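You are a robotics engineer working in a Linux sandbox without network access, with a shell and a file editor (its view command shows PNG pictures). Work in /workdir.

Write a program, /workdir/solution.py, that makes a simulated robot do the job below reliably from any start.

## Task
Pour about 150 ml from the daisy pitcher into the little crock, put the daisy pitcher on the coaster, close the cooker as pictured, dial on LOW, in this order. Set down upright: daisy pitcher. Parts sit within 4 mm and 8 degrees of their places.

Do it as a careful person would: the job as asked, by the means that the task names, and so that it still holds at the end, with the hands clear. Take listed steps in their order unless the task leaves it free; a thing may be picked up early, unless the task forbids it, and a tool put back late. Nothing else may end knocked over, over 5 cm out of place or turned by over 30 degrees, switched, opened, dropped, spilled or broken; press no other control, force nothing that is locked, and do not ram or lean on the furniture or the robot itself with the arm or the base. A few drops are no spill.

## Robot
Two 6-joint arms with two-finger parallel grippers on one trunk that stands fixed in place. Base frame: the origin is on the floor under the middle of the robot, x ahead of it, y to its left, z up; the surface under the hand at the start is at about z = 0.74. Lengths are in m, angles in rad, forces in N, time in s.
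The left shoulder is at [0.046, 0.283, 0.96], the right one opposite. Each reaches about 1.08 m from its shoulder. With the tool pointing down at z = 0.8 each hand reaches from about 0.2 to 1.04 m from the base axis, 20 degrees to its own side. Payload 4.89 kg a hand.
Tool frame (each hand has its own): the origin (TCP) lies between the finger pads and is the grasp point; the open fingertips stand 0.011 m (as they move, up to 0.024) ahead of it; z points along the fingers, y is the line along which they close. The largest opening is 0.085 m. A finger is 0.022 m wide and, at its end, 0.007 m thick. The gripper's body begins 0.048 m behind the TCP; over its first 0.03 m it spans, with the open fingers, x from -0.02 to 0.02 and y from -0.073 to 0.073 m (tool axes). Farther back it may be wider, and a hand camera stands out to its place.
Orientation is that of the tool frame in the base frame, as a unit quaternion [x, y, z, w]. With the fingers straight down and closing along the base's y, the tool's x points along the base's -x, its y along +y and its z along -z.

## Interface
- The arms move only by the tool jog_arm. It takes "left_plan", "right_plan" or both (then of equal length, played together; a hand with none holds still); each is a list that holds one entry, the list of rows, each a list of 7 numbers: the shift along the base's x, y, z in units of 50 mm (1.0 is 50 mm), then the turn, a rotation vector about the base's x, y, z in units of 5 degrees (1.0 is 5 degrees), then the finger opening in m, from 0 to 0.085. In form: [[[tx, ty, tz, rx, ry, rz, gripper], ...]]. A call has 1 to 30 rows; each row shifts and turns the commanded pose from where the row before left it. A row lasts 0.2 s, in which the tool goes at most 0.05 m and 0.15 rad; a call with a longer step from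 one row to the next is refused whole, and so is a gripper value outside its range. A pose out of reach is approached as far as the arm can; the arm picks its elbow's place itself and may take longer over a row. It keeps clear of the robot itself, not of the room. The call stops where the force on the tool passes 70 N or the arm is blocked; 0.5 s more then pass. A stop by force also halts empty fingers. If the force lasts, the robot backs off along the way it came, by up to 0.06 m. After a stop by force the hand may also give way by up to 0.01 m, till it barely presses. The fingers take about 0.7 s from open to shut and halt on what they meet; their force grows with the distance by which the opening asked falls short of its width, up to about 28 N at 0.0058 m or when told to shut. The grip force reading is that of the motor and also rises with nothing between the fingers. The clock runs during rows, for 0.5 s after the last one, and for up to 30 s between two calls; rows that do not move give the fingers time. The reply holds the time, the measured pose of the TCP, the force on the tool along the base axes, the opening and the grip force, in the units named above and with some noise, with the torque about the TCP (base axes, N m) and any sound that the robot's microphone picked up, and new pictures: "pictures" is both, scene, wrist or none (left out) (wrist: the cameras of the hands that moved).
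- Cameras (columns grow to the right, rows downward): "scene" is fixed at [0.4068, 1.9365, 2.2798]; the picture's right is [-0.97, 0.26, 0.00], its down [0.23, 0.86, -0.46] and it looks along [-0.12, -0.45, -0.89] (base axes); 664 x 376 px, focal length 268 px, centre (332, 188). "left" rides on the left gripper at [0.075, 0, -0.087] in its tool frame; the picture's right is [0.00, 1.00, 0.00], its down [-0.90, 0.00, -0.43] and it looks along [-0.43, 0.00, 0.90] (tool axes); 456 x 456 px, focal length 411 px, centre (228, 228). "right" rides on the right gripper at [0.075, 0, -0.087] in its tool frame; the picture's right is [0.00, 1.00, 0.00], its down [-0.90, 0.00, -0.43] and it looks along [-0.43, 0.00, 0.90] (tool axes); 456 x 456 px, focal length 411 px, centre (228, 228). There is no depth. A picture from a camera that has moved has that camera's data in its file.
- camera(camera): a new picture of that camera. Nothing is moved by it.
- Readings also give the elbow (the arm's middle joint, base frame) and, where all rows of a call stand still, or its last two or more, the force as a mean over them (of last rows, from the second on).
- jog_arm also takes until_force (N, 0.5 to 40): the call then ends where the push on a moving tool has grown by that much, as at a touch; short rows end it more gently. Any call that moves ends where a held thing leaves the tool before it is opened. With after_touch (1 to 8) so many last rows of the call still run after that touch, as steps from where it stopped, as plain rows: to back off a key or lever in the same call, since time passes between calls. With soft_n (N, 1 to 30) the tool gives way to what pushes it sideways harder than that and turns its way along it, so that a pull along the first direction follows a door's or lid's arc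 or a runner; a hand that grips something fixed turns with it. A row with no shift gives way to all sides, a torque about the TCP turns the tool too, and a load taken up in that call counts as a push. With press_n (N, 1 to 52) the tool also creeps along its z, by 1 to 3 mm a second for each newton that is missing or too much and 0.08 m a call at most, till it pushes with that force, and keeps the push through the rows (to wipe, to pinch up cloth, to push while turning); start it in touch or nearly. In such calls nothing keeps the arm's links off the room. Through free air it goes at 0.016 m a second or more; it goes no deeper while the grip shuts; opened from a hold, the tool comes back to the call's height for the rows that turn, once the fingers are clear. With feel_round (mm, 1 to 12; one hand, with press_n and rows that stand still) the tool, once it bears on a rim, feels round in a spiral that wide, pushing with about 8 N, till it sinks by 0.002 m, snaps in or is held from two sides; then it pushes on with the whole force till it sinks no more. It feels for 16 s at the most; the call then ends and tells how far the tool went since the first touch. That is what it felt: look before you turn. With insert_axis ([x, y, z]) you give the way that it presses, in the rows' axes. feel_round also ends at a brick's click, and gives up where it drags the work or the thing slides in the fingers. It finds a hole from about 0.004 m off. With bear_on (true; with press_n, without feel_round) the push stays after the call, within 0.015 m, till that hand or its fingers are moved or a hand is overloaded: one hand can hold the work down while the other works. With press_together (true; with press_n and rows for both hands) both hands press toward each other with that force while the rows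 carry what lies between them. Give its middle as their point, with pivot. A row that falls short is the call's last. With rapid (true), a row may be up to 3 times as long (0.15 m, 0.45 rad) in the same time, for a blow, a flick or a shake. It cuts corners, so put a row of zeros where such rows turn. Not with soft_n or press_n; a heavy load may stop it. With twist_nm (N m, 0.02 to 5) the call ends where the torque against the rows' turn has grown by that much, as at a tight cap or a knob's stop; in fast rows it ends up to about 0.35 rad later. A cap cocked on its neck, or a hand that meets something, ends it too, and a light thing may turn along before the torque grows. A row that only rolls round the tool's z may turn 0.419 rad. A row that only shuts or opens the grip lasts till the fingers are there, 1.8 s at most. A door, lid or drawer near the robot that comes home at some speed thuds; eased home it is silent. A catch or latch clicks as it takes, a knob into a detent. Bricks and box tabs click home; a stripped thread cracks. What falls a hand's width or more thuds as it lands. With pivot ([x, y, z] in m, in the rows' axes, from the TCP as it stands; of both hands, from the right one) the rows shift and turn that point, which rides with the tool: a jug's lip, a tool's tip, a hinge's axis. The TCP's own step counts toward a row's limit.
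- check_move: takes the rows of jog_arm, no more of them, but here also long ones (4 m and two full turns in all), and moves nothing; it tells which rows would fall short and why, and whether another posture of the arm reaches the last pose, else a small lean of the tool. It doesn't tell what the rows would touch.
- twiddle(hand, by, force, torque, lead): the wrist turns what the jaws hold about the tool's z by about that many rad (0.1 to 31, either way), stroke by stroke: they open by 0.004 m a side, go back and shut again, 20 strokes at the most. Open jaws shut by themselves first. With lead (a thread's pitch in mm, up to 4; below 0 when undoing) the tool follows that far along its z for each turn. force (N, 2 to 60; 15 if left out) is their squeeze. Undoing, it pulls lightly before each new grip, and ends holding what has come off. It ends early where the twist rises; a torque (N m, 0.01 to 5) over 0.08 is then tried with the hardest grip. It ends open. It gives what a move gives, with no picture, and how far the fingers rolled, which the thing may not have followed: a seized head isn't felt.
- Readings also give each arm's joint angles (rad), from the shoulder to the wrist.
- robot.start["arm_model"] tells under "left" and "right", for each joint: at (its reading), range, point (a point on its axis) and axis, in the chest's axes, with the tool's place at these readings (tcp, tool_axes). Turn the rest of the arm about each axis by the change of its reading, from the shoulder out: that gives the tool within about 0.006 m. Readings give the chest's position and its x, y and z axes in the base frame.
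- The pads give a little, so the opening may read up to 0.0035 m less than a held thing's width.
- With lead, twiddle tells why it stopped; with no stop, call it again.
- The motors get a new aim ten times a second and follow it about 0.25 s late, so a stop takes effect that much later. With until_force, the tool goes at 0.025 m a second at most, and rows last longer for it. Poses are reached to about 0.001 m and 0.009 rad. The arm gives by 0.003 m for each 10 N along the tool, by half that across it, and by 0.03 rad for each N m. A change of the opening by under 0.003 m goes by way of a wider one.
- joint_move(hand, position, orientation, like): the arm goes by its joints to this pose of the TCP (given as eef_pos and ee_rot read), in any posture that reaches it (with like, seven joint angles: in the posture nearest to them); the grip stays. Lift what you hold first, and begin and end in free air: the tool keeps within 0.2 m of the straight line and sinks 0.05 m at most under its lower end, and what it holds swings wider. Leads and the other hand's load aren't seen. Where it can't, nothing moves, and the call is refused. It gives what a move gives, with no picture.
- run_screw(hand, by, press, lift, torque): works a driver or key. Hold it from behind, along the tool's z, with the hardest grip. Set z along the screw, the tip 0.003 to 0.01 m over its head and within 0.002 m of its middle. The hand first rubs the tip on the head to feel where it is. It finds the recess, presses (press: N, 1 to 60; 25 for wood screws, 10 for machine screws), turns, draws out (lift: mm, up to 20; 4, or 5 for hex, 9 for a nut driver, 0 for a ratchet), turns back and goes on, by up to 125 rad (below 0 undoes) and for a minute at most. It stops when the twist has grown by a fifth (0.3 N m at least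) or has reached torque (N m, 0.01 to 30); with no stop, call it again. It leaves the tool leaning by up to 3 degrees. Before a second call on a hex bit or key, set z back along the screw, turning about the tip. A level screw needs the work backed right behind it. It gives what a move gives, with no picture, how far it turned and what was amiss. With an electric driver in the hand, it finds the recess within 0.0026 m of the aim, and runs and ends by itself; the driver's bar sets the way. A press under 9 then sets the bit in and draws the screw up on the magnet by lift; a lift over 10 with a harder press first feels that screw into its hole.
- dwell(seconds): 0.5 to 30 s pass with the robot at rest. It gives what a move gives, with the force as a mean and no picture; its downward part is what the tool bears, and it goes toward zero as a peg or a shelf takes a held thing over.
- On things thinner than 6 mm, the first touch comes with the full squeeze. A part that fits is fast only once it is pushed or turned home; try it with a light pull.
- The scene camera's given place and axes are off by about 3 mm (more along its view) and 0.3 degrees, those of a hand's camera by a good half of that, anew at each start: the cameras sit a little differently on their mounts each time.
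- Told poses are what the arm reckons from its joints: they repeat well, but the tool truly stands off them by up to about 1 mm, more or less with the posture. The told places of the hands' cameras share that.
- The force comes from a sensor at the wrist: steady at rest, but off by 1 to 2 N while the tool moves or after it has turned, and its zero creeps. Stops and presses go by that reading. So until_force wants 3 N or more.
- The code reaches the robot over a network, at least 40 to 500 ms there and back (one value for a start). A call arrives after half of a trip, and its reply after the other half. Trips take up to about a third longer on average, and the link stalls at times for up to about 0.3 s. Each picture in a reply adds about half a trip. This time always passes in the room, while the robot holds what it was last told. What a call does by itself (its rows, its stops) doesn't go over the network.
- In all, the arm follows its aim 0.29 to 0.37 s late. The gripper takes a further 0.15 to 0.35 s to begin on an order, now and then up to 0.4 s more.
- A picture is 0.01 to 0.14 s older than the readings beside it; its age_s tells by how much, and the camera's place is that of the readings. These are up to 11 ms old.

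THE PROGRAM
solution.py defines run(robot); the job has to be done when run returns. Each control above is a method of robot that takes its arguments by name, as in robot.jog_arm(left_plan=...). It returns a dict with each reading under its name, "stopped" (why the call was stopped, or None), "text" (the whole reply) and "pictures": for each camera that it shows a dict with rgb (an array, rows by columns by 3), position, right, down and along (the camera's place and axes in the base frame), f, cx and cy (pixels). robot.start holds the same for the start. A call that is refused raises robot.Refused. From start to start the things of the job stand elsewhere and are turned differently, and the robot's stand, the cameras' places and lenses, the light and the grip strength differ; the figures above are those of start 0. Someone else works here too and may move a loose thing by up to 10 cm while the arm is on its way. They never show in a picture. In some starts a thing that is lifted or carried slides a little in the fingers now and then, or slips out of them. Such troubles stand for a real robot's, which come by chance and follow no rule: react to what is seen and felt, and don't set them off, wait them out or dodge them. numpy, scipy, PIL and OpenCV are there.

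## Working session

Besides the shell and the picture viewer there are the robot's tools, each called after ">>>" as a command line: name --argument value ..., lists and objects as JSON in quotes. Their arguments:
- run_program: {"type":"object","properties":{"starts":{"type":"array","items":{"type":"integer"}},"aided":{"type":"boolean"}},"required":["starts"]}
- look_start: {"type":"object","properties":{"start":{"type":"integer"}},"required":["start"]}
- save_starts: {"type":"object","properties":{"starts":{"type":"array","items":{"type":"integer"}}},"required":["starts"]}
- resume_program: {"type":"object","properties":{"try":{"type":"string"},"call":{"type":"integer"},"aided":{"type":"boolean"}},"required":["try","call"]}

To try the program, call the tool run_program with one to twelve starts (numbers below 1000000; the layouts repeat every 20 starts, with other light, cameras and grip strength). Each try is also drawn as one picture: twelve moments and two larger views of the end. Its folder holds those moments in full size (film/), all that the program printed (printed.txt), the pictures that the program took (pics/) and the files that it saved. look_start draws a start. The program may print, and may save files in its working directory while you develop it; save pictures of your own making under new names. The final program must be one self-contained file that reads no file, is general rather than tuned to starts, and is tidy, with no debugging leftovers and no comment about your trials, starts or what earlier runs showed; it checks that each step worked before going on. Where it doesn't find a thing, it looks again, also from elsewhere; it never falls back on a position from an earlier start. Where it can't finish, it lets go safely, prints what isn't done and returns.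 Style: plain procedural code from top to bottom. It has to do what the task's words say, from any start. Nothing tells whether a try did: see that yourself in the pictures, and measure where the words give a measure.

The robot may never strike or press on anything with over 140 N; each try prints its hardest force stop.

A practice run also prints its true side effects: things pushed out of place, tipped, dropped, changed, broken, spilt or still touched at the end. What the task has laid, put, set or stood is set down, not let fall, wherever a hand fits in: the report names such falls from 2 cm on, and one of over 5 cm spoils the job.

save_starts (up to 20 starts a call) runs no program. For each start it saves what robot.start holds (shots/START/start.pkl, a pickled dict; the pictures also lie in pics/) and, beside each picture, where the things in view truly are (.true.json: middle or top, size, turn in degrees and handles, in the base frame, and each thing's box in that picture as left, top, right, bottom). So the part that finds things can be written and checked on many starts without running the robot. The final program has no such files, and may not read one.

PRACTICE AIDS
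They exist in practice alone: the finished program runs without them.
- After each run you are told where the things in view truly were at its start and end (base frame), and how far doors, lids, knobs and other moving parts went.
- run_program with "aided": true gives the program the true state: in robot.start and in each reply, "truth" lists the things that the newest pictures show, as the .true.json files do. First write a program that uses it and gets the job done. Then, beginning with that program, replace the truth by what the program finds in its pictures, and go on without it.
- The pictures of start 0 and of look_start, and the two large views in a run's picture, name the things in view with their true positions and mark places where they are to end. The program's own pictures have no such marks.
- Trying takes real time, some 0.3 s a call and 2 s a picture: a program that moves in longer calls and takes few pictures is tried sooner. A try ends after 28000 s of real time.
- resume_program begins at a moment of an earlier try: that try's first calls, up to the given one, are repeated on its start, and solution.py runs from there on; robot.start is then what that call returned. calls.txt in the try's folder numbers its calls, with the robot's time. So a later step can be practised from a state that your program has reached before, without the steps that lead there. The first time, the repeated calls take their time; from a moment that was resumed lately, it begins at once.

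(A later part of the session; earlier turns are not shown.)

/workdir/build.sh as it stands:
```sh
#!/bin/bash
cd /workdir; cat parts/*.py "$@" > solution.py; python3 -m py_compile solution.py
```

```bash
cd /workdir && cat parts/50_find.py parts/90_run.py
```

```text
# ---------------------------------------------------------------- finding things

def look(hand):
    """A new view from a hand's camera. Its first few with open fingers also serve to calibrate it."""
    play(hand, [], rest=1, pictures="wrist")
    replies = state["finger pictures"][hand]
    if len(replies) < 3 and width_of(hand) > WIDE_OPEN - 0.0002:
        replies.append(state["readings"])
        calibrate(hand, replies)
    return view_of(state["readings"], hand)


def look_at(hands, points, distance, elevation=90.0, dislike=lambda way: 0.0, lowest=TABLE, middle=None):
    """Bring one of the hands to where its camera has the points in plain sight, and look.
    `dislike` puts a cost on the direction from the points to the camera."""
    points = np.reshape(points, (-1, 3))
    middle = (points.min(0) + points.max(0)) / 2 if middle is None else middle
    ways = [(90.0, 0.0)] + list(itertools.product((78.0, 66.0, 54.0, 42.0, 30.0), np.arange(0.0, 360.0, 30.0)))
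    rolls = np.array([standing(np.zeros(3), roll) for roll in np.arange(0.0, 360.0, 30.0)]) @ np.linalg.inv(MOUNT)
    options = []
    for (rise, around), farther in itertools.product(ways, (1.0, 1.4)):
        way = np.cos(np.radians(rise)) * heading(around) + np.sin(np.radians(rise)) * UP
        place = middle + farther * distance * way
        cost = abs(rise - elevation) / 10 + 8 * (farther - 1) + 12 * hidden(place, points + 0.008 * way).mean() + dislike(way)
        poses = frame(place, -way, heading(around + 90)) @ rolls
        local = (points - place) @ (poses @ MOUNT)[:, :3, :3]
        across, down = np.abs(local[..., 0]) / local[..., 2], local[..., 1] / local[..., 2]
        missed = (np.maximum(across, np.abs(down)) > 0.5) | ((across > 0.32) & (down > 0.09))
        for hand in hands:
            joints, spare = solve_joints(hand, poses)
            effort = np.abs((joints - joints_of(hand)) * [1, 1, 0.7, 0.5, 0.5, 0.4]).max(1) + 10 * missed.mean(1)
            if OTHER[hand] in state["held"]:
                effort += 12 * screened(place, points, OTHER[hand]).mean()
            options += [(cost + effort[i], hand, poses[i]) for i in np.flatnonzero((spare > 0) & (poses[:, 2, 3] > lowest))]

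    def crowding(hand, pose):
        busy = OTHER[hand] in state["held"]
        if clearance(hand, solve_joints(hand, pose)[0], WIDE_OPEN, other=busy)[0] < 0.03:
            return np.inf
        return strain(hand, [pose], WIDE_OPEN) + (detour(hand, pose) if busy else 0.0)

    state["opening"].update({hand: WIDE_OPEN for hand in hands})
    choice = cheapest(options, crowding)
    if choice is None:
        raise Trouble("there is no place to look from")
    hand, pose = choice
    if OTHER[hand] not in state["held"] and screened((pose @ MOUNT)[:3, 3], points, OTHER[hand]).any():
        park(OTHER[hand])
    travel(hand, pose)
    return look(hand)


def overview(hands, place):
    """A wide view of the table round a place, from above all that stands on it."""
    view = look_at(hands, at_height(place, CROCK_TOP + 0.01) + 0.08 * heading(np.arange(0.0, 360.0, 45.0)), 0.44, lowest=TABLE + 0.38)
    state["overviews"].append(view)
    return view


def guesses(name, hands, last):
    """Poses at which the thing may be: where it last was, then what old and new wide views show."""
    enough = SEARCH[name][5]
    if last is not None:
        yield last
    else:
        doubtful = []
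        for view in state["overviews"][::-1]:
            merit, pose = sight(view, name)
            if merit > enough:
                yield pose
            elif merit > enough - 0.12:
                doubtful.append(pose)
        yield from doubtful[:3]
    near = scene.get("cooker", standing([0.65, 0.05, TABLE])) if last is None else last
    places = [np.array([x, y, TABLE]) for x, y in itertools.product((0.42, 0.8), (-0.3, 0.0, 0.3, 0.6))]
    for place in [near[:3, 3]] + sorted(places, key=lambda place: level_gap(place, near[:3, 3])):
        try:
            merit, pose = sight(overview(hands, place), name)
        except Trouble:
            continue
        if merit > enough - 0.12:
            yield pose


def points_of(name, pose):
    """What a look at the thing should show; of a part on the cooker, that too."""
    points = apply(pose, outline_of(name)[::4, :3])
    if name in ("seal", "lid") and level_gap(pose[:3, 3], scene["cooker"][:3, 3]) < 0.03:
        return np.vstack([points, points_of("cooker", scene["cooker"])])
    return points


def find(name, hands=HANDS):
    """Search until a close look shows the thing, note its pose and return that view."""
    last = before = scene.pop(name, None)
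    distance, enough = SEARCH[name][4:]
    if name in state["lost"]:
        last = standing(at_height(state["lost"].pop(name)[:3, 3], SEARCH[name][1][0]))
    try:
        for guess in guesses(name, hands, last):
            for elevation in (90.0, 90.0, 66.0):
                middle = None if name == "thermometer" else guess[:3, 3]
                view = look_at(hands, points_of(name, guess), distance, elevation, lowest=guess[2, 3] + 0.08, middle=middle)
                merit, pose = sight(view, name)
                if merit > enough and level_gap(pose[:3, 3], guess[:3, 3]) < 0.04:
                    scene[name] = pose
                    return view
                if merit < enough - 0.12:
                    break
                guess = pose
    finally:
        if before is not None:
            scene.setdefault(name, before)
    raise Trouble(f"the {name} is nowhere to be seen")


def confirm(views, name):
    """Whether the pictures show the thing about where it was; if so, its pose is brought up to date."""
    spin = 1.5 * (name in POINTED)
    pose = refine(views, outline_of(name), scene[name], (0.003, 0.003, 0, 0, 0, spin), standing(scene[name][:3, 3]), 6.0)
    if support(views, outline_of(name), pose) < LIKELY:
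        return False
    scene[name] = pose
    return True


def watch(hand, name, distance=0.33):
    """Let a free hand see, from aside, that a thing is still in its place, or else find it anew."""
    before = scene.pop(name)
    try:
        view = look_at([hand], points_of(name, before), distance, 50.0, lowest=KNOB_SEATED + 0.05)
    finally:
        scene[name] = before
    if confirm([view], name) and level_gap(scene[name][:3, 3], before[:3, 3]) < 0.005:
        scene[name] = before
        return view
    return find(name, [hand])


def find_leaflet():
    """Note the leaflet, which leans behind the cooker, and the wall behind it."""
    cooker = scene["cooker"]
    views = state["overviews"]
    spots = np.array(list(itertools.product(np.arange(-0.46, -0.12, 0.01), np.arange(-0.4, 0.4, 0.02), [TABLE - CROCK_TOP])))
    best = -1.0, None
    for turn in np.arange(-28.0, 29.0, 4.0):
        poses = np.tile(standing(np.zeros(3), facing(cooker) + turn), (len(spots), 1, 1))
        poses[:, :3, 3] = apply(cooker, spots)
        pose = poses[np.argmax(match(views, LEAFLET, poses, 8.0))]
        pose = refine(views, LEAFLET, pose, (0.008, 0.02, 0, 0, 0, 3), blur=8.0)
        best = max(best, (match(views, LEAFLET, pose)[0], pose), key=lambda option: option[0])
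    if support(views, LEAFLET, best[1]) < SURE:
        raise Trouble("the leaflet is nowhere to be seen")
    scene["leaflet"] = best[1]
    scene["wall"] = standing(best[1][:3, 3] - 0.25 * cooker[:3, 0], facing(cooker))


def find_board(view):
    """Note the drying board by its edges and the hole in its block, which stands near the seal."""
    seal = at_height(scene["seal"][:3, 3], TABLE + 0.055)
    poses = np.array([standing(seal - far * heading(around), around - 23.2)
                      for far in np.arange(0.11, 0.121, 0.002) for around in np.arange(0.0, 360.0, 1.0)])
    merit = match([view], BOARD, poses, 3.0)
    if merit.max() > SURE:
        scene["board"] = poses[np.argmax(merit)]


def survey():
    find("cooker")
    for beside in ((0.0, -0.1, 0), (0.12, 0.2, 0), (-0.15, 0.15, 0)):
        overview(HANDS, apply(scene["cooker"], beside))
    find_leaflet()
    find("pitcher")
    find("coaster")
    find_board(find("seal"))
    find("lid")
    find("thermometer")


def bare_table(place):
    """Whether the wide views show nothing but the table's wood round this place."""
    points = np.vstack([place + radius * heading(np.arange(0.0, 360.0, 4.0)) for radius in (0.01, 0.025, 0.04, 0.055)])
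    if any(solid_distance(place + np.outer([0.0, 0.05, 0.1], UP), solid).min() < 0.075 for name, solid in solids() if name != "table"):
        return False
    for view in state["overviews"]:
        colours = sample(view["colours"], project(view, points))
        if colours[:, 3].min() > 0.99 and colours[:, 0].min() > 0.5 and np.ptp(colours[:, :3], axis=1).max() < 0.4:
            return True
    return False


def free_spots(near):
    """Bare places on the table round a point, the nearest first."""
    shifts = sorted(itertools.product(np.arange(-0.4, 0.41, 0.04), np.arange(-0.4, 0.41, 0.04), [0.0]), key=np.linalg.norm)
    return list(filter(bare_table, at_height(near, TABLE) + shifts))


# ---------------------------------------------------------------- taking and setting down

def take(name, hand, grip, opening, width, way_in):
    """Grip a thing; `grip` is the tool's pose in the thing's frame."""
    reach(hand, shifted(scene[name] @ grip, way_in), opening)
    if not confirm([look(hand)], name):
        raise Trouble(f"the {name} is no longer where it was")
    goal = scene[name] @ grip
    go(hand, shifted(goal, 0.6 * way_in))
    go(hand, goal, 0.005, until_force=5)
    if np.linalg.norm(difference(pose_of(hand), goal)[0]) < 0.004:
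        settle(hand, goal, within=0.001)
        if abs(set_grip(hand, 0.0) - width) < 0.004:
            state.update({"held width": width, "taken from": scene.pop(name), "let go at": opening})
            state["held"][hand] = name, np.linalg.inv(grip)
            return
        set_grip(hand, opening)
    go(hand, shifted(goal, way_in))
    raise Trouble(f"the grip on the {name} failed")


def held_pose(hand):
    return pose_of(hand) @ state["held"][hand][1]


def tool_for(hand, pose):
    """The tool pose that brings the held thing to this pose."""
    return pose @ np.linalg.inv(state["held"][hand][1])


def check_hold(hand, views):
    """See how the held thing sits in the fingers now. It takes a clearly better match to believe that it slid."""
    name, tool, before = state["held"][hand][0], pose_of(hand), held_pose(hand)
    outline, snug, slid = HELD[name]
    axes = frame(tool[:3, 3], before[:3, 2], tool[:3, 0])
    far = refine(views, outline, before, np.multiply(slid, (2.5, 0, 2.5, 0, 4, 0)), axes, 4.0 if name == "thermometer" else 10.0, 4, 2000)
    tries = [refine(views, outline, before, snug, axes, 6.0, 20), refine(views, outline, far, 0.3 * np.array(slid), axes, 4.0, 20)]
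    pose = tries[np.argmax(match(views, outline, tries) - [0.0, 0.06])]
    if support(views, outline, pose) > LIKELY:
        state["held"][hand] = name, np.linalg.inv(tool) @ pose


def lower(hand, pose, point=(0, 0, 0), above=0.01):
    """Lower the held thing toward a pose until it bears on something. Returns by how much it is too high."""
    goal = tool_for(hand, pose)
    go(hand, shifted(goal, above * UP))
    settle(hand, shifted(goal, above * UP), apply(state["held"][hand][1], point))
    start = pose_of(hand)
    depths = np.concatenate([np.arange(0.005, above - 0.008, 0.005), above + np.arange(-0.008, 0.012, 0.0015)])
    play(hand, [shifted(start, -depth * UP) for depth in depths], until_force=5)
    return pose_of(hand)[2, 3] - goal[2, 3]


def release(hand, back=0.06):
    """Let go of the held thing where it is, and draw back."""
    pose = held_pose(hand)
    scene[state["held"].pop(hand)[0]] = pose
    set_grip(hand, state["let go at"])
    go(hand, backed(pose_of(hand), back))


# ---------------------------------------------------------------- the job

STEPS = [("find the things", survey),
         ("pour 150 ml into the crock", pour),
         ("put the pitcher on the coaster", put_pitcher_on_coaster),
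         ("lay the seal on the crock", fit_seal),
         ("put the lid on", fit_lid),
         ("shut the clips", shut_clips),
         ("stand the thermometer in the lid", fit_thermometer),
         ("turn the thermometer as pictured", twist_thermometer),
         ("turn the dial to LOW", turn_dial)]


def begin(robot):
    start = robot.start
    chest = np.array(start["chest position"])
    state.update({"robot": robot, "readings": start, "held": {}, "lost": {}, "covered": False, "attempt": 0,
                  "clips": {90.0: CLIP_OPEN, -90.0: CLIP_OPEN},
                  "opening": {hand: WIDE_OPEN for hand in HANDS},
                  "shoulder": {hand: chest + start["arm_model"][hand]["point"][0] for hand in HANDS},
                  "came by": {hand: [] for hand in HANDS},
                  "mount": {hand: MOUNT for hand in HANDS},
                  "finger pictures": {hand: [start] for hand in HANDS}})
    for hand in HANDS:
        calibrate(hand, [start])
    state["overviews"] = [view_of(start, hand) for hand in HANDS]


def put_back():
    """Set down what a hand holds where it was taken from."""
    for hand, (name, _) in list(state["held"].items()):
        home = state["taken from"]
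        if name == "pitcher":
            raise_pitcher(hand)
            stand_pitcher(hand, home)
        else:
            go(hand, shifted(pose_of(hand), 0.03 * UP))
            travel(hand, tool_for(hand, shifted(home, 0.14 * UP)))
            lower(hand, home, above=0.12)
            release(hand)


def succeeds(step, tries):
    """Do a step, beginning afresh with empty hands after any trouble."""
    for attempt in range(tries):
        state["attempt"] = attempt
        try:
            if attempt:
                put_back()
            step()
            return True
        except (Trouble, state["robot"].Refused) as trouble:
            print(f"Trouble: {trouble}.")
    return False


def run(robot):
    begin(robot)
    undone, blocked = [], False
    for words, step in STEPS:
        if blocked or not succeeds(step, 5):
            undone.append(words)
            blocked = blocked or step is not twist_thermometer
    succeeds(put_back, 2)
    for hand in sorted(set(HANDS) - set(state["held"]), key=lambda hand: pose_of(hand)[2, 3]):
        succeeds(lambda: park(hand), 1)
    print("Not done: " + "; ".join(undone) + "." if undone else "The job is done.")
```

```bash
cd /workdir && cat parts/60_pour.py
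```

```text
# ---------------------------------------------------------------- pouring

def held_at_tilt(tilt):
    """The ml that stay in the pitcher when it is tipped this far toward its spout."""
    x = np.linspace(-PITCHER_BORE, PITCHER_BORE, 400)
    depth = np.clip(SPOUT_SILL - (PITCHER_BORE - x) * np.tan(np.radians(tilt)), 0, None)
    return 1e6 * np.sum(2 * np.sqrt(np.abs(PITCHER_BORE ** 2 - x ** 2)) * depth) * (x[1] - x[0])


def tilt_keeping(ml):
    ml = np.clip(ml, held_at_tilt(89.0) + 0.01, held_at_tilt(0.0) - 0.01)
    return brentq(lambda tilt: held_at_tilt(tilt) - ml, 0.0, 89.0)


def trace_mouth(view, rough, before):
    """The held pitcher's exact pose, nearest to `before`, from the inner edge of its rim, which shows about where `rough` has it."""
    pixels = project(view, apply(rough, MOUTH[:, None, :3] * np.linspace(1.06, 0.94, 80)[:, None]))
    red, _, _, mask = np.moveaxis(sample(view["colours"], pixels), -1, 0)
    slope = ndimage.gaussian_filter1d(red, 4.0, order=1, mode="nearest")
    found = pixels[np.arange(len(pixels)), slope.argmax(1)][(mask.min(1) > 0.4) & (red[:, -1] > red[:, 0] + 0.2)]
    if len(found) < len(pixels) / 3:
        return None
    axes = frame(before[:3, 3], before[:3, 2], view["tool"][:3, 0])

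    def moved(step):
        return stepped(before, axes, [step * [0.001, 0.001, 0.001, 0, 0.02, 0.02]])[0]

    def misses(step):
        x, y, _ = on_level(dict(view, camera=np.linalg.inv(moved(step)) @ view["camera"]), found, 0.0).T
        outward = np.hypot(x, y) - PITCHER_BORE - spout_flare(np.degrees(np.arctan2(y, x)))
        return np.append(1000 * outward, 0.02 * step[5] ** 2)   # the spout, which shows the turn, may be out of sight

    step = np.zeros(6)
    for loss in ("soft_l1", "cauchy"):
        step = least_squares(misses, step, loss=loss, f_scale=0.04).x
    return moved(step) if np.median(np.abs(misses(step))) < 0.1 else None


def milk_in(view, pitcher):
    """The ml in the upright pitcher, from where the milk meets its wall; None if that can't be seen."""
    mouth = np.zeros(view["colours"].shape[:2], np.float32)
    cv2.fillPoly(mouth, [np.int32(project(view, apply(pitcher, 0.97 * MOUTH[:, :3])))], 1.0)
    view = dict(view, colours=np.dstack([np.sqrt(view["colours"][..., :3]), mouth]))
    depths, slants = np.reshape(np.meshgrid(np.arange(0.01, PITCHER_DEPTH - 0.003, 0.0005), np.linspace(-0.04, 0.04, 21)), (2, -1, 1))
    poses = np.tile(np.eye(4), (len(depths), 1, 1))
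    poses[:, :3, 3] = pitcher[:3, 3] - depths * (pitcher[:3, 2] + slants * np.cross(view["tool"][:3, 1], UP))
    values, seen = contrasts(view, SHORE, poses, 1.5)
    merit = values.sum(1) / (seen.sum(1) + 8)
    return 1e6 * np.pi * PITCHER_BORE ** 2 * (PITCHER_DEPTH - depths[np.argmax(merit), 0]) if merit.max() > LIKELY else None


def inspect_pitcher(hand):
    """See how the pitcher sits in the fingers. Returns the ml in it, or None if they can't be seen."""
    view, before = look(hand), held_pose(hand)
    check_hold(hand, [view])
    pitcher = trace_mouth(view, held_pose(hand), before)
    if pitcher is None:
        return None
    state["held"][hand] = "pitcher", np.linalg.inv(pose_of(hand)) @ pitcher
    return milk_in(view, pitcher)


def measure_milk(hand):
    milk = inspect_pitcher(hand) or inspect_pitcher(hand)
    if milk is None:
        raise Trouble("the level in the pitcher can't be seen")
    return milk


def pouring_pose(toward, tilt):
    """The pitcher tipped toward a bearing, its lip over the crock and its belly clear of the rim."""
    a = np.radians(max(tilt, 1.0))
    height = CROCK_TOP + 0.026 + min(PITCHER_HEIGHT * np.cos(a), 0.05 / np.tan(a))
    lip = at_height(scene["cooker"][:3, 3], height) - 0.012 * heading(toward)
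    return turned(standing(lip - SPOUT_OUT * heading(toward), toward), heading(toward + 90), tilt, lip)


def carrying_pose(below, spout):
    return standing(at_height(below[:3, 3], CROCK_TOP + PITCHER_HEIGHT + 0.04), spout)


def upright_way(hand, in_hand, a, b, step=0.03, turn=0.12):
    """Tool poses that carry the upright pitcher from a to b, turning it the way the wrist allows."""
    short = wrap(facing(b) - facing(a))
    shift = b[:3, 3] - a[:3, 3]
    first = standing(a[:3, 3], facing(a)) @ np.linalg.inv(in_hand)
    for spin in (short, short - np.copysign(360, short)):
        count = int(1.5 * max(np.linalg.norm(shift) / step, np.radians(abs(spin)) / turn)) + 2
        parts = [t * t * (3 - 2 * t) for t in np.linspace(0, 1, count)]
        way = [shifted(turned(first, UP, t * spin, a[:3, 3]), t * shift) for t in parts]
        if np.abs(np.diff(solve_joints(hand, way)[0], axis=0)).max() < 1.3:
            break
    return way


def carrying_strain(hand, in_hand, a, b):
    return strain(hand, upright_way(hand, in_hand, a, b, 0.1, 0.5), 2 * PITCHER_RADIUS,
                  carried("pitcher", in_hand), ("pitcher", "handle"))


def best_turn(start, cost):
    """(cost, bearing) of the bearing near `start` that costs least; the cost is inf if none works."""
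    turns = np.arange(-180.0, 180.0, 5.0 if state["held"] else 20.0)
    choice = cheapest([(abs(turn) / 150, start + turn) for turn in turns], cost)
    return (np.inf, start) if choice is None else (cost(*choice) + abs(choice[0] - start) / 150, choice[0])


def plan_pour(hand, in_hand, start):
    """The best (cost, bearing) for pouring with this grip, from the carrying pose `start`."""
    def cost(toward):
        tipping = [pouring_pose(toward, tilt) @ np.linalg.inv(in_hand) for tilt in (0, 25, 45, 60, 72, 86)]
        total = strain(hand, tipping, 2 * PITCHER_RADIUS, carried("pitcher", in_hand), ("pitcher", "handle"))
        if np.isfinite(total):
            total += carrying_strain(hand, in_hand, start, carrying_pose(scene["cooker"], toward))
        return total

    return best_turn(facing(start), cost)


def standing_strain(hand, in_hand, start, pose):
    """How awkward it is to carry the pitcher from `start` to stand at `pose`, and to draw back from it."""
    down = pose @ np.linalg.inv(in_hand)
    total = strain(hand, [down, backed(down, 0.07)], WIDE_OPEN, skip=("pitcher", "handle"))
    if np.isfinite(total):
        over = carrying_pose(pose, facing(pose))
        total += carrying_strain(hand, in_hand, start, over) + carrying_strain(hand, in_hand, over, shifted(pose, 0.04 * UP))
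    return total


def on_coaster(spout):
    return standing(scene["coaster"][:3, 3] + PITCHER_HEIGHT * UP, spout)


def plan_standing(hand, in_hand, start):
    return best_turn(facing(start), lambda spout: standing_strain(hand, in_hand, start, on_coaster(spout)))


def neck_grip(side, lean):
    """The tool round the pitcher's neck, its camera `side` degrees from the spout."""
    return tool_pose(-0.028 * UP, side, lean)


def neck_strain(hand, grip):
    tool = scene["pitcher"] @ grip
    way = [backed(tool, back) for back in (0.09, 0.06, 0.03, 0.0)] + [shifted(tool, 0.15 * UP)]
    return strain(hand, way, 0.08, skip=("pitcher",))


def plan_pouring_grip():
    """(hand, grip) that serves for pouring, seeing the level and setting down; None if there is none."""
    def cost(hand, grip):
        total, in_hand = neck_strain(hand, grip), np.linalg.inv(grip)
        if np.isfinite(total):
            pouring, toward = plan_pour(hand, in_hand, carrying_pose(scene["pitcher"], facing(scene["pitcher"])))
            total += pouring
            if np.isfinite(total):
                total += plan_standing(hand, in_hand, carrying_pose(scene["cooker"], toward))[0]
        return total

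    return cheapest([(abs(side) / 10 + abs(lean - 30) / 8, hand, neck_grip(side, lean))
                     for hand, side, lean in itertools.product(HANDS, (0.0, -12.0, 12.0, -24.0, 24.0), (24, 30, 36))], cost)


def plan_shift():
    """(hand, grip, pose): how to stand the pitcher on a free spot where it can be gripped for pouring."""
    pitcher = scene["pitcher"]
    start = carrying_pose(pitcher, facing(pitcher))
    grips = [(hand, neck_grip(side, lean)) for hand, side, lean
             in itertools.product(HANDS, np.arange(0.0, 360.0, 15.0), range(-60, 61, 10))]
    grips = [(neck_strain(hand, grip) + abs(grip[0, 1]) - grip[2, 0], hand, grip) for hand, grip in grips]
    grips = sorted((option for option in grips if np.isfinite(option[0])), key=lambda option: option[0])[:12]
    options = []
    for place in [at_height(pitcher[:3, 3], TABLE)] + free_spots(pitcher[:3, 3]):
        for shoulder, turn in itertools.product(state["shoulder"].values(), (0.0, -40.0, 40.0, -80.0, 80.0)):
            cost = 8 * level_gap(place, pitcher[:3, 3]) + 10 * abs(level_gap(place, shoulder) - 0.7) + abs(turn) / 60
            options.append((cost, standing(place + PITCHER_HEIGHT * UP, bearing(place - shoulder) + turn)))
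    for _, pose in sorted(options, key=lambda option: option[0]):
        choice = cheapest(grips, lambda hand, grip: standing_strain(hand, np.linalg.inv(grip), start, pose))
        if choice is not None:
            scene["pitcher"] = pose
            serves = plan_pouring_grip() is not None
            scene["pitcher"] = pitcher
            if serves:
                return *choice, pose
    raise Trouble("the pitcher can't be reached")


def lift_pitcher(hand, grip):
    take("pitcher", hand, grip, WIDE_OPEN, 2 * PITCHER_RADIUS, -0.09 * (scene["pitcher"] @ grip)[:3, 2])
    raise_pitcher(hand)


def raise_pitcher(hand):
    pitcher = held_pose(hand)
    go(hand, tool_for(hand, carrying_pose(pitcher, facing(pitcher))), 0.02)


def carry_pitcher(hand, below, spout):
    way = upright_way(hand, state["held"][hand][1], held_pose(hand), carrying_pose(below, spout))
    if room_between(hand, solve_joints(hand, [*way, tool_for(hand, below)])[0], WIDE_OPEN, load_of(hand)).min() < 0.05:
        park(OTHER[hand])
    play(hand, way)


def stand_pitcher(hand, pose):
    carry_pitcher(hand, pose, facing(pose))
    go(hand, tool_for(hand, shifted(pose, 0.04 * UP)), 0.025)
    inspect_pitcher(hand)
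    lower(hand, pose)
    release(hand, 0.08)


def tip_pitcher(hand, toward, brink, final):
    """Tip the pitcher over the crock to the brink of pouring, slowly on to `final`, and back. Returns the ml left."""
    def swing(tilts, rest=0):
        play(hand, [tool_for(hand, pouring_pose(toward, tilt)) for tilt in tilts], rest)

    go(hand, tool_for(hand, pouring_pose(toward, 0)))
    swing(np.linspace(0, brink, int(brink / 4) + 2)[1:])
    swing(np.linspace(brink, final, int((final - brink) / 2) + 2)[1:], rest=14)
    tipped = pose_of(hand)
    swing(np.linspace(final, 0, 16)[1:], rest=6)
    seen = measure_milk(hand)
    reached = angle_between((tipped @ state["held"][hand][1])[:3, 2], UP)
    return max(seen, held_at_tilt(min(reached, 89.0)))


def pour():
    find("pitcher")
    choice = plan_pouring_grip()
    if choice is None:
        hand, grip, pose = plan_shift()
        lift_pitcher(hand, grip)
        stand_pitcher(hand, pose)
        find("pitcher")
        choice = plan_pouring_grip()
    if choice is None:
        raise Trouble("the pitcher can't be gripped for pouring")
    hand, grip = choice
    lift_pitcher(hand, grip)
    for watched in (False, True):
        cost, toward = plan_pour(hand, state["held"][hand][1], held_pose(hand))
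        if np.isinf(cost):
            raise Trouble("the crock can't be reached")
        carry_pitcher(hand, pouring_pose(toward, 0), toward)
        if not watched:
            watch(OTHER[hand], "cooker")
            park(OTHER[hand])
    milk = measure_milk(hand)
    keep = max(state.setdefault("milk at first", milk) - POUR_ML, 0.0)
    for farther in (0.0, 0.0, 1.5, 3.0):
        if milk < keep + 9:
            break
        if np.linalg.norm(difference(np.linalg.inv(grip), state["held"][hand][1])[0]) > 0.01:
            raise Trouble("the pitcher has slid in the fingers")
        milk = tip_pitcher(hand, toward, max(tilt_keeping(milk) - 12, 10.0), tilt_keeping(keep + 1) + farther)
    raise_pitcher(hand)
    if milk > keep + 15:
        raise Trouble("too little milk came out")
    print(f"Poured about {state['milk at first'] - milk:.0f} ml.")


def put_pitcher_on_coaster():
    if not state["held"]:
        find("pitcher")
        if level_gap(scene["pitcher"][:3, 3], scene["coaster"][:3, 3]) < 0.01:
            return
        choice = plan_pouring_grip() or plan_shift()[:2]
        lift_pitcher(*choice)
    hand, = state["held"]
    for watched in (False, True):
        cost, spout = plan_standing(hand, state["held"][hand][1], held_pose(hand))
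        if np.isinf(cost):
            raise Trouble("the coaster can't be reached")
        if not watched:
            carry_pitcher(hand, on_coaster(spout), spout)
            watch(OTHER[hand], "coaster", 0.42)
            park(OTHER[hand])
    stand_pitcher(hand, on_coaster(spout))
    if not confirm([look(hand)], "pitcher") or level_gap(scene["pitcher"][:3, 3], scene["coaster"][:3, 3]) > 0.01:
        raise Trouble("the pitcher doesn't stand on the coaster")
```

```bash
cd /workdir && cat parts/70_close.py; cat dev/trace.py
```

```text
# ---------------------------------------------------------------- closing the cooker

def is_seated(name, height, within):
    pose = scene[name]
    return (level_gap(pose[:3, 3], scene["cooker"][:3, 3]) < within and abs(pose[2, 3] - height) < 0.005
            and angle_between(pose[:3, 2], UP) < 5)


def awkwardness(hand, pose):
    """A small cost for reaching far and for a wrist that is rolled far round."""
    return 3 * level_gap(pose[:3, 3], state["shoulder"][hand]) + 0.25 * abs(solve_joints(hand, pose)[0][0, 5])


def lay_on_crock(name, height, grips, opening, width, own):
    """Take the seal or the lid by one of the (cost, grip) options and lay it on the crock."""
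    pose = scene[name]

    def cost(hand, grip, toward):
        here, there = pose @ grip, seat(height + 0.01, toward) @ grip
        sunk = max(0.0, -pose[2, :2] @ grip[:2, 3])
        return (200 * sunk + strain(hand, [here, shifted(here, 0.14 * UP)], opening, skip=own)
                + strain(hand, [there, shifted(there, 0.05 * UP)], opening, skip=own))

    choice = cheapest([(extra + awkwardness(hand, pose @ grip) + abs(turn) / 100, hand, grip, facing(pose) + turn)
                       for hand, (extra, grip), turn in itertools.product(HANDS, grips, (0, -40, 40, -80, 80))], cost)
    if choice is None:
        raise Trouble(f"the {name} can't be reached")
    hand, grip, toward = choice
    take(name, hand, grip, opening, width, 0.07 * UP)
    go(hand, tool_for(hand, standing(at_height(pose[:3, 3], height + 0.045), facing(pose))))
    travel(hand, tool_for(hand, seat(height + 0.045, toward)))
    aside = watch(OTHER[hand], "cooker")
    check_hold(hand, [look(hand), aside])
    if level_gap(held_pose(hand)[:3, 3], scene["cooker"][:3, 3]) > 0.02:
        reach(hand, tool_for(hand, seat(height + 0.045, toward)), 0.0)
    lower(hand, seat(height, toward), above=0.014)
    state["covered"] = True
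    release(hand)
    return hand


def check_seal_slope(first):
    """Learn from a second look, from one side, whether the seal lies aslant."""
    pose = scene["seal"]
    second = look_at(HANDS, points_of("seal", pose), 0.28, 54.0)
    seen = refine([first, second], SEAL_BODY, pose, (0.002, 0.002, 0.003, 5, 5, 0), blur=9.0, rounds=22)
    if angle_between(seen[:3, 2], pose[:3, 2]) > 2:
        scene["seal"] = seen


def fit_part(name, height, within, *how):
    """Lay a part on the crock, and again if need be, until a look from above shows it in its place."""
    view = find(name)
    for _ in range(3):
        if is_seated(name, height, within):
            return
        if name == "seal":
            check_seal_slope(view)
        view = find(name, [lay_on_crock(name, height, *how)])
        confirm([view], "cooker")
    if not is_seated(name, height, within):
        raise Trouble(f"the {name} doesn't sit in its place")


def fit_seal():
    band = SEAL_OUTER - SEAL_INNER
    grips = [(0.0, tool_pose((SEAL_INNER + band / 2) * heading(around), around + side, 0.0, fingertip(band) - 0.0055))
             for around, side in itertools.product(np.arange(0.0, 360.0, 20.0), (-90, 90))]
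    fit_part("seal", SEAL_SEATED, 0.0028, grips, 0.03, band, ("seal", "cooker", "table", "board"))


def fit_lid():
    grips = [(abs(lean) / 30, tool_pose(-0.009 * UP, side, lean, fingertip(2 * KNOB_RADIUS) - 0.009))
             for side, lean in itertools.product(np.arange(0.0, 360.0, 30.0), (0, -20, 20))]
    fit_part("lid", KNOB_SEATED, 0.0035, grips, 0.06, 2 * KNOB_RADIUS, ("lid", "knob"))


def clip_angle(view, side):
    """How far a clip is open. It takes a clearly better match to believe that it isn't wide open."""
    angle, merit = best_of([view], scene["cooker"], range(-6, 51), lambda angle: clip_outline(side, angle))
    return angle if merit > support([view], clip_outline(side, CLIP_OPEN), scene["cooker"]) + 0.2 else CLIP_OPEN


def inspect_cooker(hands=HANDS):
    """Look at the lidded cooker from above: note where it stands and how far its clips are open."""
    before = scene["lid"]
    view = find("lid", hands)
    scene["cooker"] = shifted(scene["cooker"], at_height(difference(before, scene["lid"])[0], 0))
    scene["seal"] = seat(SEAL_SEATED)
    if knob_is_covered():
        scene["thermometer"] = in_knob(0.0)
    turn, _ = best_of([view], scene["cooker"], np.arange(-40.0, 40.0), lambda turn: placed(standing(np.zeros(3), turn), PANEL))
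    scene["cooker"] = scene["cooker"] @ standing(np.zeros(3), turn)
    angles = {side: clip_angle(view, side) for side in state["clips"]}
    slack = min(0, *angles.values())   # no clip goes past shut: the lid has shifted toward that side
    state["clips"] = {side: angle if angle == CLIP_OPEN else max(0, angle + slack) for side, angle in angles.items()}
    if not confirm([view], "cooker"):
        raise Trouble("the cooker isn't under its lid")
    return view


def clip_strokes(side, lean, count, flip):
    """For each of `count` strokes, the tool poses that swing a gripped clip on toward shut."""
    strokes, marks = [], np.linspace(state["clips"][side], -3.0, count + 1)
    out = facing(scene["cooker"]) + side
    for first, last in zip(marks, marks[1:]):
        clip = scene["cooker"] @ clip_pose(side, first)
        grip = tool_pose(apply(clip, [0.001, 0, 0.045]), out + flip, -lean if flip else lean, fingertip(CLIP_WIDTH) - 0.008)
        swings = np.linspace(0, last - first, int((first - last) / 5) + 2)
        strokes.append([turned(grip, clip[:3, 1], swing, clip[:3, 3]) for swing in swings])
    return strokes


def shut_clip(side):
    def cost(hand, *how):
        strokes = clip_strokes(side, *how)
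        poses = [backed(strokes[0][0], 0.06), *itertools.chain(*strokes), backed(strokes[-1][-1], 0.05)]
        return strain(hand, poses, 0.04, skip=("clips", "lid", "seal"))

    options = [(abs(lean + (state["clips"][side] + 3) / count / 2) / 30 + count / 2 + flip / 180
                + 3 * level_gap(apply(scene["cooker"], 0.1 * heading(side)), state["shoulder"][hand]), hand, lean, count, flip)
               for hand, lean, count, flip in itertools.product(HANDS, range(-45, 26, 5), (1, 2, 3, 4, 6), (0, 180))
               if lean + (state["clips"][side] + 3) / count < 42]
    choice = cheapest(options, cost)
    if choice is None:
        raise Trouble("a clip can't be reached")
    hand, strokes = choice[0], clip_strokes(side, *choice[1:])
    reach(hand, backed(strokes[0][0], 0.06), 0.04)
    view, clip = look(hand), scene["cooker"] @ clip_pose(side, state["clips"][side])
    if all(seen_near(view, part, clip) is None for part in (CLIP_TAB, CLIP_ARM)):
        raise Trouble("a clip is no longer where it was")
    for stroke in strokes:
        go(hand, stroke[0])
        settle(hand, stroke[0], within=0.001)
        set_grip(hand, CLIP_WIDTH - 0.004)
        play(hand, stroke[1:])
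        set_grip(hand, 0.04)
    go(hand, backed(pose_of(hand), 0.05))


def shut_clips():
    for _ in range(5):
        inspect_cooker()
        side = max(state["clips"], key=state["clips"].get)
        if state["clips"][side] < 4:
            return
        shut_clip(side)
    raise Trouble("a clip won't shut")


def in_knob(toward):
    """The thermometer at home in the lid's knob."""
    return frame(at_height(scene["lid"][:3, 3], KNOB_SEATED + HEAD_THICKNESS / 2), heading(toward), -UP)


def plan_insertion(hand, grip):
    """The best (cost, bearing) for standing the thermometer in the knob with this grip."""
    def cost(toward):
        home = in_knob(toward) @ grip
        return strain(hand, [shifted(home, 0.14 * UP), home, backed(home, 0.05)], 0.055, skip=("knob", "thermometer"))

    return best_turn(bearing(state["shoulder"][hand] - scene["lid"][:3, 3]), cost)


def way_out():
    """Shifts that lift the lying thermometer clear, first away from the cooker if it lies close by."""
    points = apply(scene["thermometer"], np.linspace(0 * PROBE_TIP, PROBE_TIP, 8)) - scene["cooker"][:3, 3]
    nearest = min((at_height(point, 0) for point in points), key=np.linalg.norm)
    aside = max(0.0, 0.125 - np.linalg.norm(nearest)) * unit(nearest)
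    return [0.015 * UP + 0.4 * aside, 0.025 * UP + aside, 0.15 * UP + aside]


def locate_thermometer():
    """Find the thermometer, and its height and slope by a second look from one side."""
    first = find("thermometer")
    pose = scene.pop("thermometer")
    across = unit(np.cross(pose[:3, 0], eye(first) - pose[:3, 3]))
    second = look_at(HANDS, points_of("thermometer", pose), 0.24, 60.0, lambda way: 20 * max(0.0, 0.45 - abs(way @ across)))
    views = [uncluttered(view, TABLE + 0.03) for view in (first, second)]
    scene["thermometer"] = refine(views, OUTLINES["thermometer"], pose, (0.002, 0.002, 0.005, 0, 4, 1.5), blur=8.0, rounds=24)


def lifting_strain(hand, grip, opening):
    tool = scene["thermometer"] @ grip
    poses = [backed(tool, 0.08), backed(tool, 0.03), tool] + [shifted(tool, shift) for shift in way_out()]
    return strain(hand, poses, opening, skip=("thermometer", "table", "board"))


def lift_thermometer(hand, grip, opening, width):
    shifts = way_out()
    take("thermometer", hand, grip, opening, width, -0.08 * (scene["thermometer"] @ grip)[:3, 2])
    start = pose_of(hand)
    for shift in shifts:
        go(hand, shifted(start, shift))


def plan_head_grip():
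    """(hand, grip) across the thermometer's head that also serves to stand it in the knob; None if there is none."""
    def cost(hand, grip):
        total = lifting_strain(hand, grip, 0.046)
        return total + plan_insertion(hand, grip)[0] if np.isfinite(total) else total

    pose, options = scene["thermometer"], []
    for hand, flip, lean in itertools.product(HANDS, (0, 180), range(-20, 46, 5)):
        tool = tool_pose(pose[:3, 3], facing(pose) + flip, -lean if flip else lean, fingertip(2 * HEAD_RADIUS) - 0.008)
        options.append((abs(lean - 30) / 30 + flip / 90 + 2 * level_gap(pose[:3, 3], state["shoulder"][hand]),
                        hand, np.linalg.inv(pose) @ tool))
    return cheapest(options, cost)


def lay_thermometer_free():
    """Take the head by its two faces, and lay the thermometer where it can be gripped across the head."""
    pose = scene["thermometer"]
    grips = [(hand, tool_pose(np.zeros(3), side, lean, fingertip(HEAD_THICKNESS) + 0.006))
             for hand, side, lean in itertools.product(HANDS, (90.0, -90.0), range(-50, 51, 10))]
    grips = [(lifting_strain(hand, grip, 0.03) + grip[2, 2], hand, grip) for hand, grip in grips]
    for place, turn in itertools.product(free_spots(pose[:3, 3]), (0.0, -60.0, 60.0, -120.0, 120.0)):
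        along = facing(pose) + turn
        there = standing(place - 0.05 * heading(along) + HEAD_RADIUS * UP, along) @ LYING
        choice = cheapest(grips, lambda hand, grip: strain(
            hand, [there @ grip, shifted(there @ grip, 0.08 * UP)], 0.03, skip=("thermometer", "table")))
        scene["thermometer"] = there
        serves = choice is not None and plan_head_grip() is not None
        scene["thermometer"] = pose
        if serves:
            hand, grip = choice
            lift_thermometer(hand, grip, 0.03, HEAD_THICKNESS)
            travel(hand, tool_for(hand, shifted(there, 0.08 * UP)))
            lower(hand, there, above=0.015)
            release(hand)
            return


def face_on_knob():
    return standing(at_height(scene["lid"][:3, 3], KNOB_SEATED + HEAD_THICKNESS))


def read_face(view):
    """Whether the view shows the thermometer's face over the knob; if so, its pose is noted, x along the needle."""
    face = seen_near(view, FACE, face_on_knob())
    if face is None:
        return False
    needle, merit = best_of([view], face, np.arange(0.0, 360.0), lambda turn: placed(standing(np.zeros(3), turn), NEEDLE))
    state["face"] = refine([view], np.vstack([FACE, NEEDLE]), standing(face[:3, 3], needle), (0.0002, 0.0002, 0, 0, 0, 2), blur=1.5)
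    return merit > LIKELY


def thermometer_is_home():
    """Whether a slanted look, which is free of the lamp's glare, shows the thermometer's head right on the knob."""
    points = apply(face_on_knob(), FACE[:24:3, :3]) + 0.004 * UP
    return any(read_face(look_at(HANDS, points, 0.22, elevation)) for elevation in (54.0, 42.0, 66.0))


def aim_at_knob(hand):
    """Let the other hand look along the pads at the stem and the knob, which the holding hand's camera can't see."""
    knob, sideways = scene["lid"][:3, 3], pose_of(hand)[:3, 1]
    aside = look_at([OTHER[hand]], knob + 0.035 * UP, 0.26, 35.0, lambda way: 10 * (1 - abs(way @ sideways)))
    lid = refine([aside], KNOB_FLANKS, scene["lid"], (0, 0.002, 0, 0, 0, 0), standing(knob, bearing(eye(aside) - knob)))
    if not confirm([aside], "lid") or level_gap(scene["lid"][:3, 3], knob) > 0.005:
        raise Trouble("the lid is no longer where it was")
    scene["lid"] = lid
    check_hold(hand, [look(hand), aside])


def fit_thermometer():
    if state["attempt"]:
        inspect_cooker()
    if knob_is_covered() and thermometer_is_home():
        return
    locate_thermometer()
    if plan_head_grip() is None:
        lay_thermometer_free()
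        locate_thermometer()
    choice = plan_head_grip()
    if choice is None:
        raise Trouble("the thermometer can't be reached")
    hand, grip = choice
    lift_thermometer(hand, grip, 0.046, 2 * HEAD_RADIUS)
    toward = plan_insertion(hand, grip)[1]
    length = PROBE_TIP[0] - HEAD_THICKNESS / 2
    travel(hand, tool_for(hand, shifted(in_knob(toward), (length + 0.025) * UP)))
    for _ in range(3):
        aim_at_knob(hand)
        short = lower(hand, in_knob(toward), PROBE_TIP, length + 0.012)
        if short < 0.018:
            state["let go at"] = 0.055
            release(hand, 0.05)
            break
        go(hand, shifted(pose_of(hand), (length + 0.025 - short) * UP))
    if state["held"] or not thermometer_is_home():
        raise Trouble("the thermometer isn't in the knob")


def needle_turn():
    return wrap(facing(scene["cooker"]) + NEEDLE_PICTURED - facing(state["face"]))


def twist_poses(side, turn):
    """Tool poses that turn the thermometer's head from above."""
    middle = state["face"][:3, 3]
    return [tool_pose(middle, side + part, 0.0, fingertip(2 * HEAD_RADIUS) - 0.009)
            for part in np.linspace(0, turn, int(abs(turn) / 8) + 2)]


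def twist_thermometer():
    """Turn the thermometer in its hole until it faces the way that the leaflet shows."""
    def cost(hand, side):
        poses = twist_poses(side, planned)
        return strain(hand, [backed(poses[0], 0.05), *poses, backed(poses[-1], 0.05)], 0.05, skip=("knob", "thermometer"))

    if state["attempt"]:
        fit_thermometer()
    for _ in range(3):
        planned = needle_turn()
        if abs(planned) < 4:
            return
        choice = cheapest([(awkwardness(hand, twist_poses(side + planned / 2, 0)[0]), hand, side)
                           for hand, side in itertools.product(HANDS, np.arange(0.0, 360.0, 20.0))], cost)
        if choice is None:
            raise Trouble("the thermometer's head can't be reached")
        hand, side = choice
        reach(hand, backed(twist_poses(side, 0)[0], 0.05), 0.05)
        if not read_face(look(hand)):
            raise Trouble("the thermometer is no longer where it was")
        poses = twist_poses(side, planned + wrap(needle_turn() - planned))
        go(hand, poses[0])
        settle(hand, poses[0])
        set_grip(hand, 2 * HEAD_RADIUS - 0.003)
        play(hand, poses[1:])
        set_grip(hand, 0.05)
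        go(hand, backed(poses[-1], 0.05))
        if not (read_face(look(hand)) or thermometer_is_home()):
            raise Trouble("the thermometer isn't in the knob")


def dial_angle(view):
    """How far the dial's pointer is turned clockwise from OFF."""
    angle, merit = best_of([view], scene["cooker"], np.arange(-10.0, 190.0), lambda angle: placed(standing(DIAL, -angle), POINTER))
    if merit < LIKELY:
        raise Trouble("the dial's pointer can't be seen")
    return angle


def dial_push(angle, flip, gap=0.0):
    """The tool with a corner of its nearly shut fingers against the dial's bar, when that stands at `angle`."""
    corner = DIAL + 0.0125 * heading(-angle) + (0.005 + gap) * heading(90.0 - angle)
    return scene["cooker"] @ tool_pose(corner + (0.011, 0.011, -0.007), flip, 0.0, fingertip(0.008))


def look_at_dial(hand):
    dial = apply(scene["cooker"], DIAL)
    view = look_at([hand], dial + 0.01 * UP, 0.27, lowest=KNOB_SEATED + 0.045)
    pose = refine([view], PANEL, scene["cooker"], (0.003, 0.003, 0, 0, 0, 0.5), standing(dial), 6.0)
    if support([view], PANEL, pose) < SURE:
        inspect_cooker()
        raise Trouble("the dial is no longer where it was")
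    scene["cooker"] = pose
    return dial_angle(view)


def turn_dial():
    """Push the dial's bar round with the fingertips, as there is no room to turn the hand beside the cooker."""
    def cost(hand, flip):
        poses = [shifted(dial_push(0.0, flip), 0.1 * UP), dial_push(0.0, flip), dial_push(DIAL_LOW, flip)]
        return strain(hand, poses, 0.008, skip=("dial", "panel"))

    choice = cheapest([(awkwardness(hand, dial_push(0.0, flip)) + flip / 90, hand, flip)
                       for hand, flip in itertools.product(HANDS, (0.0, 180.0))], cost)
    if choice is None:
        raise Trouble("the dial can't be reached")
    hand, flip = choice
    aim = DIAL_LOW
    angle = look_at_dial(hand)
    for _ in range(3):
        if angle > DIAL_LOW - 5:
            break
        reach(hand, shifted(dial_push(angle, flip, 0.005), 0.06 * UP), 0.008)
        go(hand, dial_push(angle, flip, 0.005), 0.005, until_force=6)
        play(hand, [dial_push(between, flip) for between in np.linspace(angle, aim, 14)])
        go(hand, dial_push(aim, flip, 0.004))
        go(hand, shifted(pose_of(hand), 0.1 * UP))
        angle = look_at_dial(hand)
        aim += min(DIAL_LOW - angle, 10.0)
    if abs(angle - DIAL_LOW) > 7:
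        raise Trouble(f"the dial stands at {angle:.0f} degrees")




# ---- dev only
import time,pickle,sys,traceback,copy
TR={};LOG=[];SHOTS=[];CNT=[0]
np.set_printoptions(precision=4,suppress=True,linewidth=200)
def log(*a):
    LOG.append('#%d %.0f '%(CNT[0],state['readings']['clock'] if 'readings' in state else 0)+' '.join(str(x) for x in a))
def _who():
    return '>'.join(f.name for f in traceback.extract_stack() if f.name in globals() and f.name not in('run','_run','succeeds','_who','_note','play','log','look','go'))
def _mm(v): return np.round(1000*np.asarray(v),1)
_N={'cooker':('little crock',None),'pitcher':('daisy pitcher',(-.0175,0,-.06)),'coaster':('coaster',None),'seal':('lid seal',(0,0,-.004)),'lid':('little cooker lid',(0,0,-.025)),'thermometer':('dial thermometer',(.053,0,0))}
def _err(name,pose):
    n,o=_N[name];t=TR.get(n)
    if not t: return ''
    c=np.array(t.get('centre',t.get('top')));e=apply(pose,o or (0,0,0))-c
    return 'err %s%s tilt %.1f/%s'%(_mm(e if o else e[:2]),'' if t['n']==CNT[0] else '(old)',angle_between(pose[:3,2],UP),t.get('tilt',0))
def _snap():
    return dict(scene=dict(scene),state=copy.deepcopy({k:v for k,v in state.items() if k not in('robot','readings','overviews','finger pictures')}),truth=dict(TR),n=CNT[0])
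def _note(r):
    for t in r.get('truth') or []:
        if t['name']=='coaster' and 'top' not in t: continue
        t=dict(t,n=CNT[0]);o=TR.get(t['name']);TR[t['name']]=t
        c=lambda t:np.array(t.get('centre',t.get('top',[0,0,0])))
        if o and np.linalg.norm(c(o)-c(t))>.0025 and not any(_N[n][0]==t['name'] for n,_ in state.get('held',{}).values()): log('MOVED',t['name'],_mm(c(t)-c(o)),'since #%d'%o['n'],c(t),t.get('yaw'),t.get('tilt',''))
    for h,p in (r.get('pictures') or {}).items():
        if h!='scene': SHOTS.append(dict(_snap(),label=_who(),hand=h,pic=dict(p,rgb=cv2.imencode('.png',np.asarray(p['rgb']))[1]),readings={k:v for k,v in r.items() if k not in('pictures','truth')}))
def _wrap(robot):
    class W:
        start=robot.start; Refused=robot.Refused
        def __getattr__(s,n):
            def g(**k):
                r=getattr(robot,n)(**k);CNT[0]+=1
                if n=='jog_arm':
                    h='left' if 'left_plan' in k else 'right'
                    extra=[l[:110] for l in r['text'].split('\n') if l.strip() and not l.startswith(('left','right','chest','clock','truth','pictures'))]
                    LOG.append('  .%d %.1f %s%d %s F%s w%.4f %.0f %s %s'%(CNT[0],r['clock'],h[0],len(k[h+'_plan'][0]),r[h+'_eef_pos'],r[h+'_force'],r[h+'_grip_width'],r[h+'_finger_force'],_who(),extra or ''))
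                _note(r)
                return r
            return g
    _note(robot.start)
    return W()
def _hook(name,say):
    f=globals()[name]
    def g(*a,**k):
        before=_snap();t=time.process_time()
        r=f(*a,**k)
        try:
            s=say(r,before,*a,**k)
            if s is not None: log(name,s,'(%.1fs)'%(time.process_time()-t))
        except Exception as e: log('hook',name,repr(e))
        return r
    globals()[name]=g
_hook('sight',lambda r,b,v,n:'%s %.2f %s %s'%(n,r[0],r[1][:3,3],_err(n,r[1])))
_hook('confirm',lambda r,b,v,n,*a:'%s %s sup %.2f d%s %s'%(n,r,support(v,outline_of(n),scene[n]),_mm((scene[n]-b['scene'][n])[:3,3]),_err(n,scene[n])))
def _ch(r,b,h,v):
    n=state['held'][h][0];o=HELD[n][0];d=difference(b['state']['held'][h][1],state['held'][h][1])
    return '%s sup %s d%s r%s %s'%(n,[round(float(support([x],o,held_pose(h))),2) for x in v],_mm(d[0]),np.round(np.degrees(d[1]),1),_err(n,held_pose(h)))
_hook('check_hold',_ch)
_hook('inspect_pitcher',lambda r,b,h:'%s ml %s'%(r and round(r),_err('pitcher',held_pose(h))))
_hook('trace_mouth',lambda r,b,v,q,p:'None' if r is None else 'd%s r%s'%(_mm(difference(p,r)[0]@p[:3,:3]),np.degrees(difference(p,r)[1]@p[:3,:3]).round(1)))
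_hook('support',lambda r,b,*a:'%s %.2f'%(sys._getframe(2).f_code.co_name,r) if _who().endswith(('seen_near','look_at_dial')) else None)
_hook('tip_pitcher',lambda r,b,h,*a:'%s -> %.0f'%(np.round(a,1),r))
_hook('lower',lambda r,b,*a,**k:'short %.1f'%(1000*r))
_hook('best_of',lambda r,b,*a:'%s %.2f'%r)
_hook('locate_thermometer',lambda r,b:'%s %s'%(scene['thermometer'][:3,3],_err('thermometer',scene['thermometer'])))
_hook('read_face',lambda r,b,v:'%s turn %.0f off %s'%(r,needle_turn(),_mm((state['face']-scene['cooker'])[:2,3])))
_hook('find_leaflet',lambda r,b:'%s %.0f sup %.2f true %s'%(scene['leaflet'][:3,3],facing(scene['leaflet']),support(state['overviews'],LEAFLET,scene['leaflet']),{k:v for k,v in TR.get('slow cooker leaflet',{}).items() if k in('centre','yaw')}))
_hook('find_board',lambda r,b,v:'%s %.0f'%(scene['board'][:3,3],facing(scene['board'])) if 'board' in scene else 'NONE')
for _n in('plan_pouring_grip','plan_shift','plan_head_grip'): _hook(_n,lambda r,b:'None' if r is None else '%s z%s'%(r[0],r[1][:3,2]))
_print=print
def print(*a): log('PRINT',*a);_print('#%d'%CNT[0],*a)
_run=run
def run(robot):
    try: _run(_wrap(robot))
    except Exception: print(traceback.format_exc()[-900:])
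    finally:
        open('log.txt','w').write('\n'.join(LOG)+'\n');pickle.dump(SHOTS,open('data.pkl','wb'));pickle.dump(_snap(),open('end.pkl','wb'))
_hook('check_seal_slope',lambda r,b,v:'d%s tilt %.1f -> %.1f %s'%(_mm((scene['seal']-b['scene']['seal'])[:3,3]),angle_between(b['scene']['seal'][:3,2],UP),angle_between(scene['seal'][:3,2],UP),_err('seal',scene['seal'])))
```

```bash
cd /workdir && ./build.sh dev/trace.py && tail -3 solution.py | cut -c1-120 && cat dev/margins.py
```

```text
    finally:
        open('log.txt','w').write('\n'.join(LOG)+'\n');pickle.dump(SHOTS,open('data.pkl','wb'));pickle.dump(_snap(),open
_hook('check_seal_slope',lambda r,b,v:'d%s tilt %.1f -> %.1f %s'%(_mm((scene['seal']-b['scene']['seal'])[:3,3]),angle_be
import sys,glob,re,collections,numpy as np
S=collections.defaultdict(list)
for f in sorted(glob.glob('/workdir/runs/%s*/log.txt'%sys.argv[1])):
    r=f.split('start')[1].split('/')[0];who='';last={}
    for l in open(f):
        w=l.split()
        if l.startswith('  .'):
            m=re.search(r'F\[(.*?)\] w(\S+) \S+ (\S+)',l);who=m.group(3);F=np.array(eval(m.group(1)));h=w[2][0]
            if h in last and 'travel' not in who: S['F '+'>'.join(who.split('>')[:1]+who.split('>')[-2:])].append((-np.linalg.norm(F-last[h]),r+w[0]))
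            last[h]=F;continue
        if len(w)<4: continue
        top=who.split('>')[0];k=None
        ctx=top+':'+([x for x in ('take','watch','aim_at_knob','inspect_cooker') if x in who]+[''])[0]
        if w[2]=='sight' and 'overview' not in who and 'find>look_at' in who: k,v='sight %s %s'%(w[3],top!='survey'),float(w[4])
        if w[2]=='confirm': k,v='confirm %s %s'%(w[3],ctx),float(w[6])
        if w[2]=='support': k,v='support '+top,float(w[4])
        if w[2]=='best_of': k,v='best_of '+top,float(w[4])
        if w[2]=='lower': k,v='lower '+top,-abs(float(w[4]))
        if k: S[k].append((v,r+w[0]))
for k in sorted(S):
    v=sorted(S[k])
    if k[0]=='F' and v[0][0]>-8 or k.endswith('False'): continue
    print(k,'n%d med %.2f |'%(len(v),np.median([x[0] for x in v])),' '.join('%.2f(%s)'%x for x in v[:3]))
```

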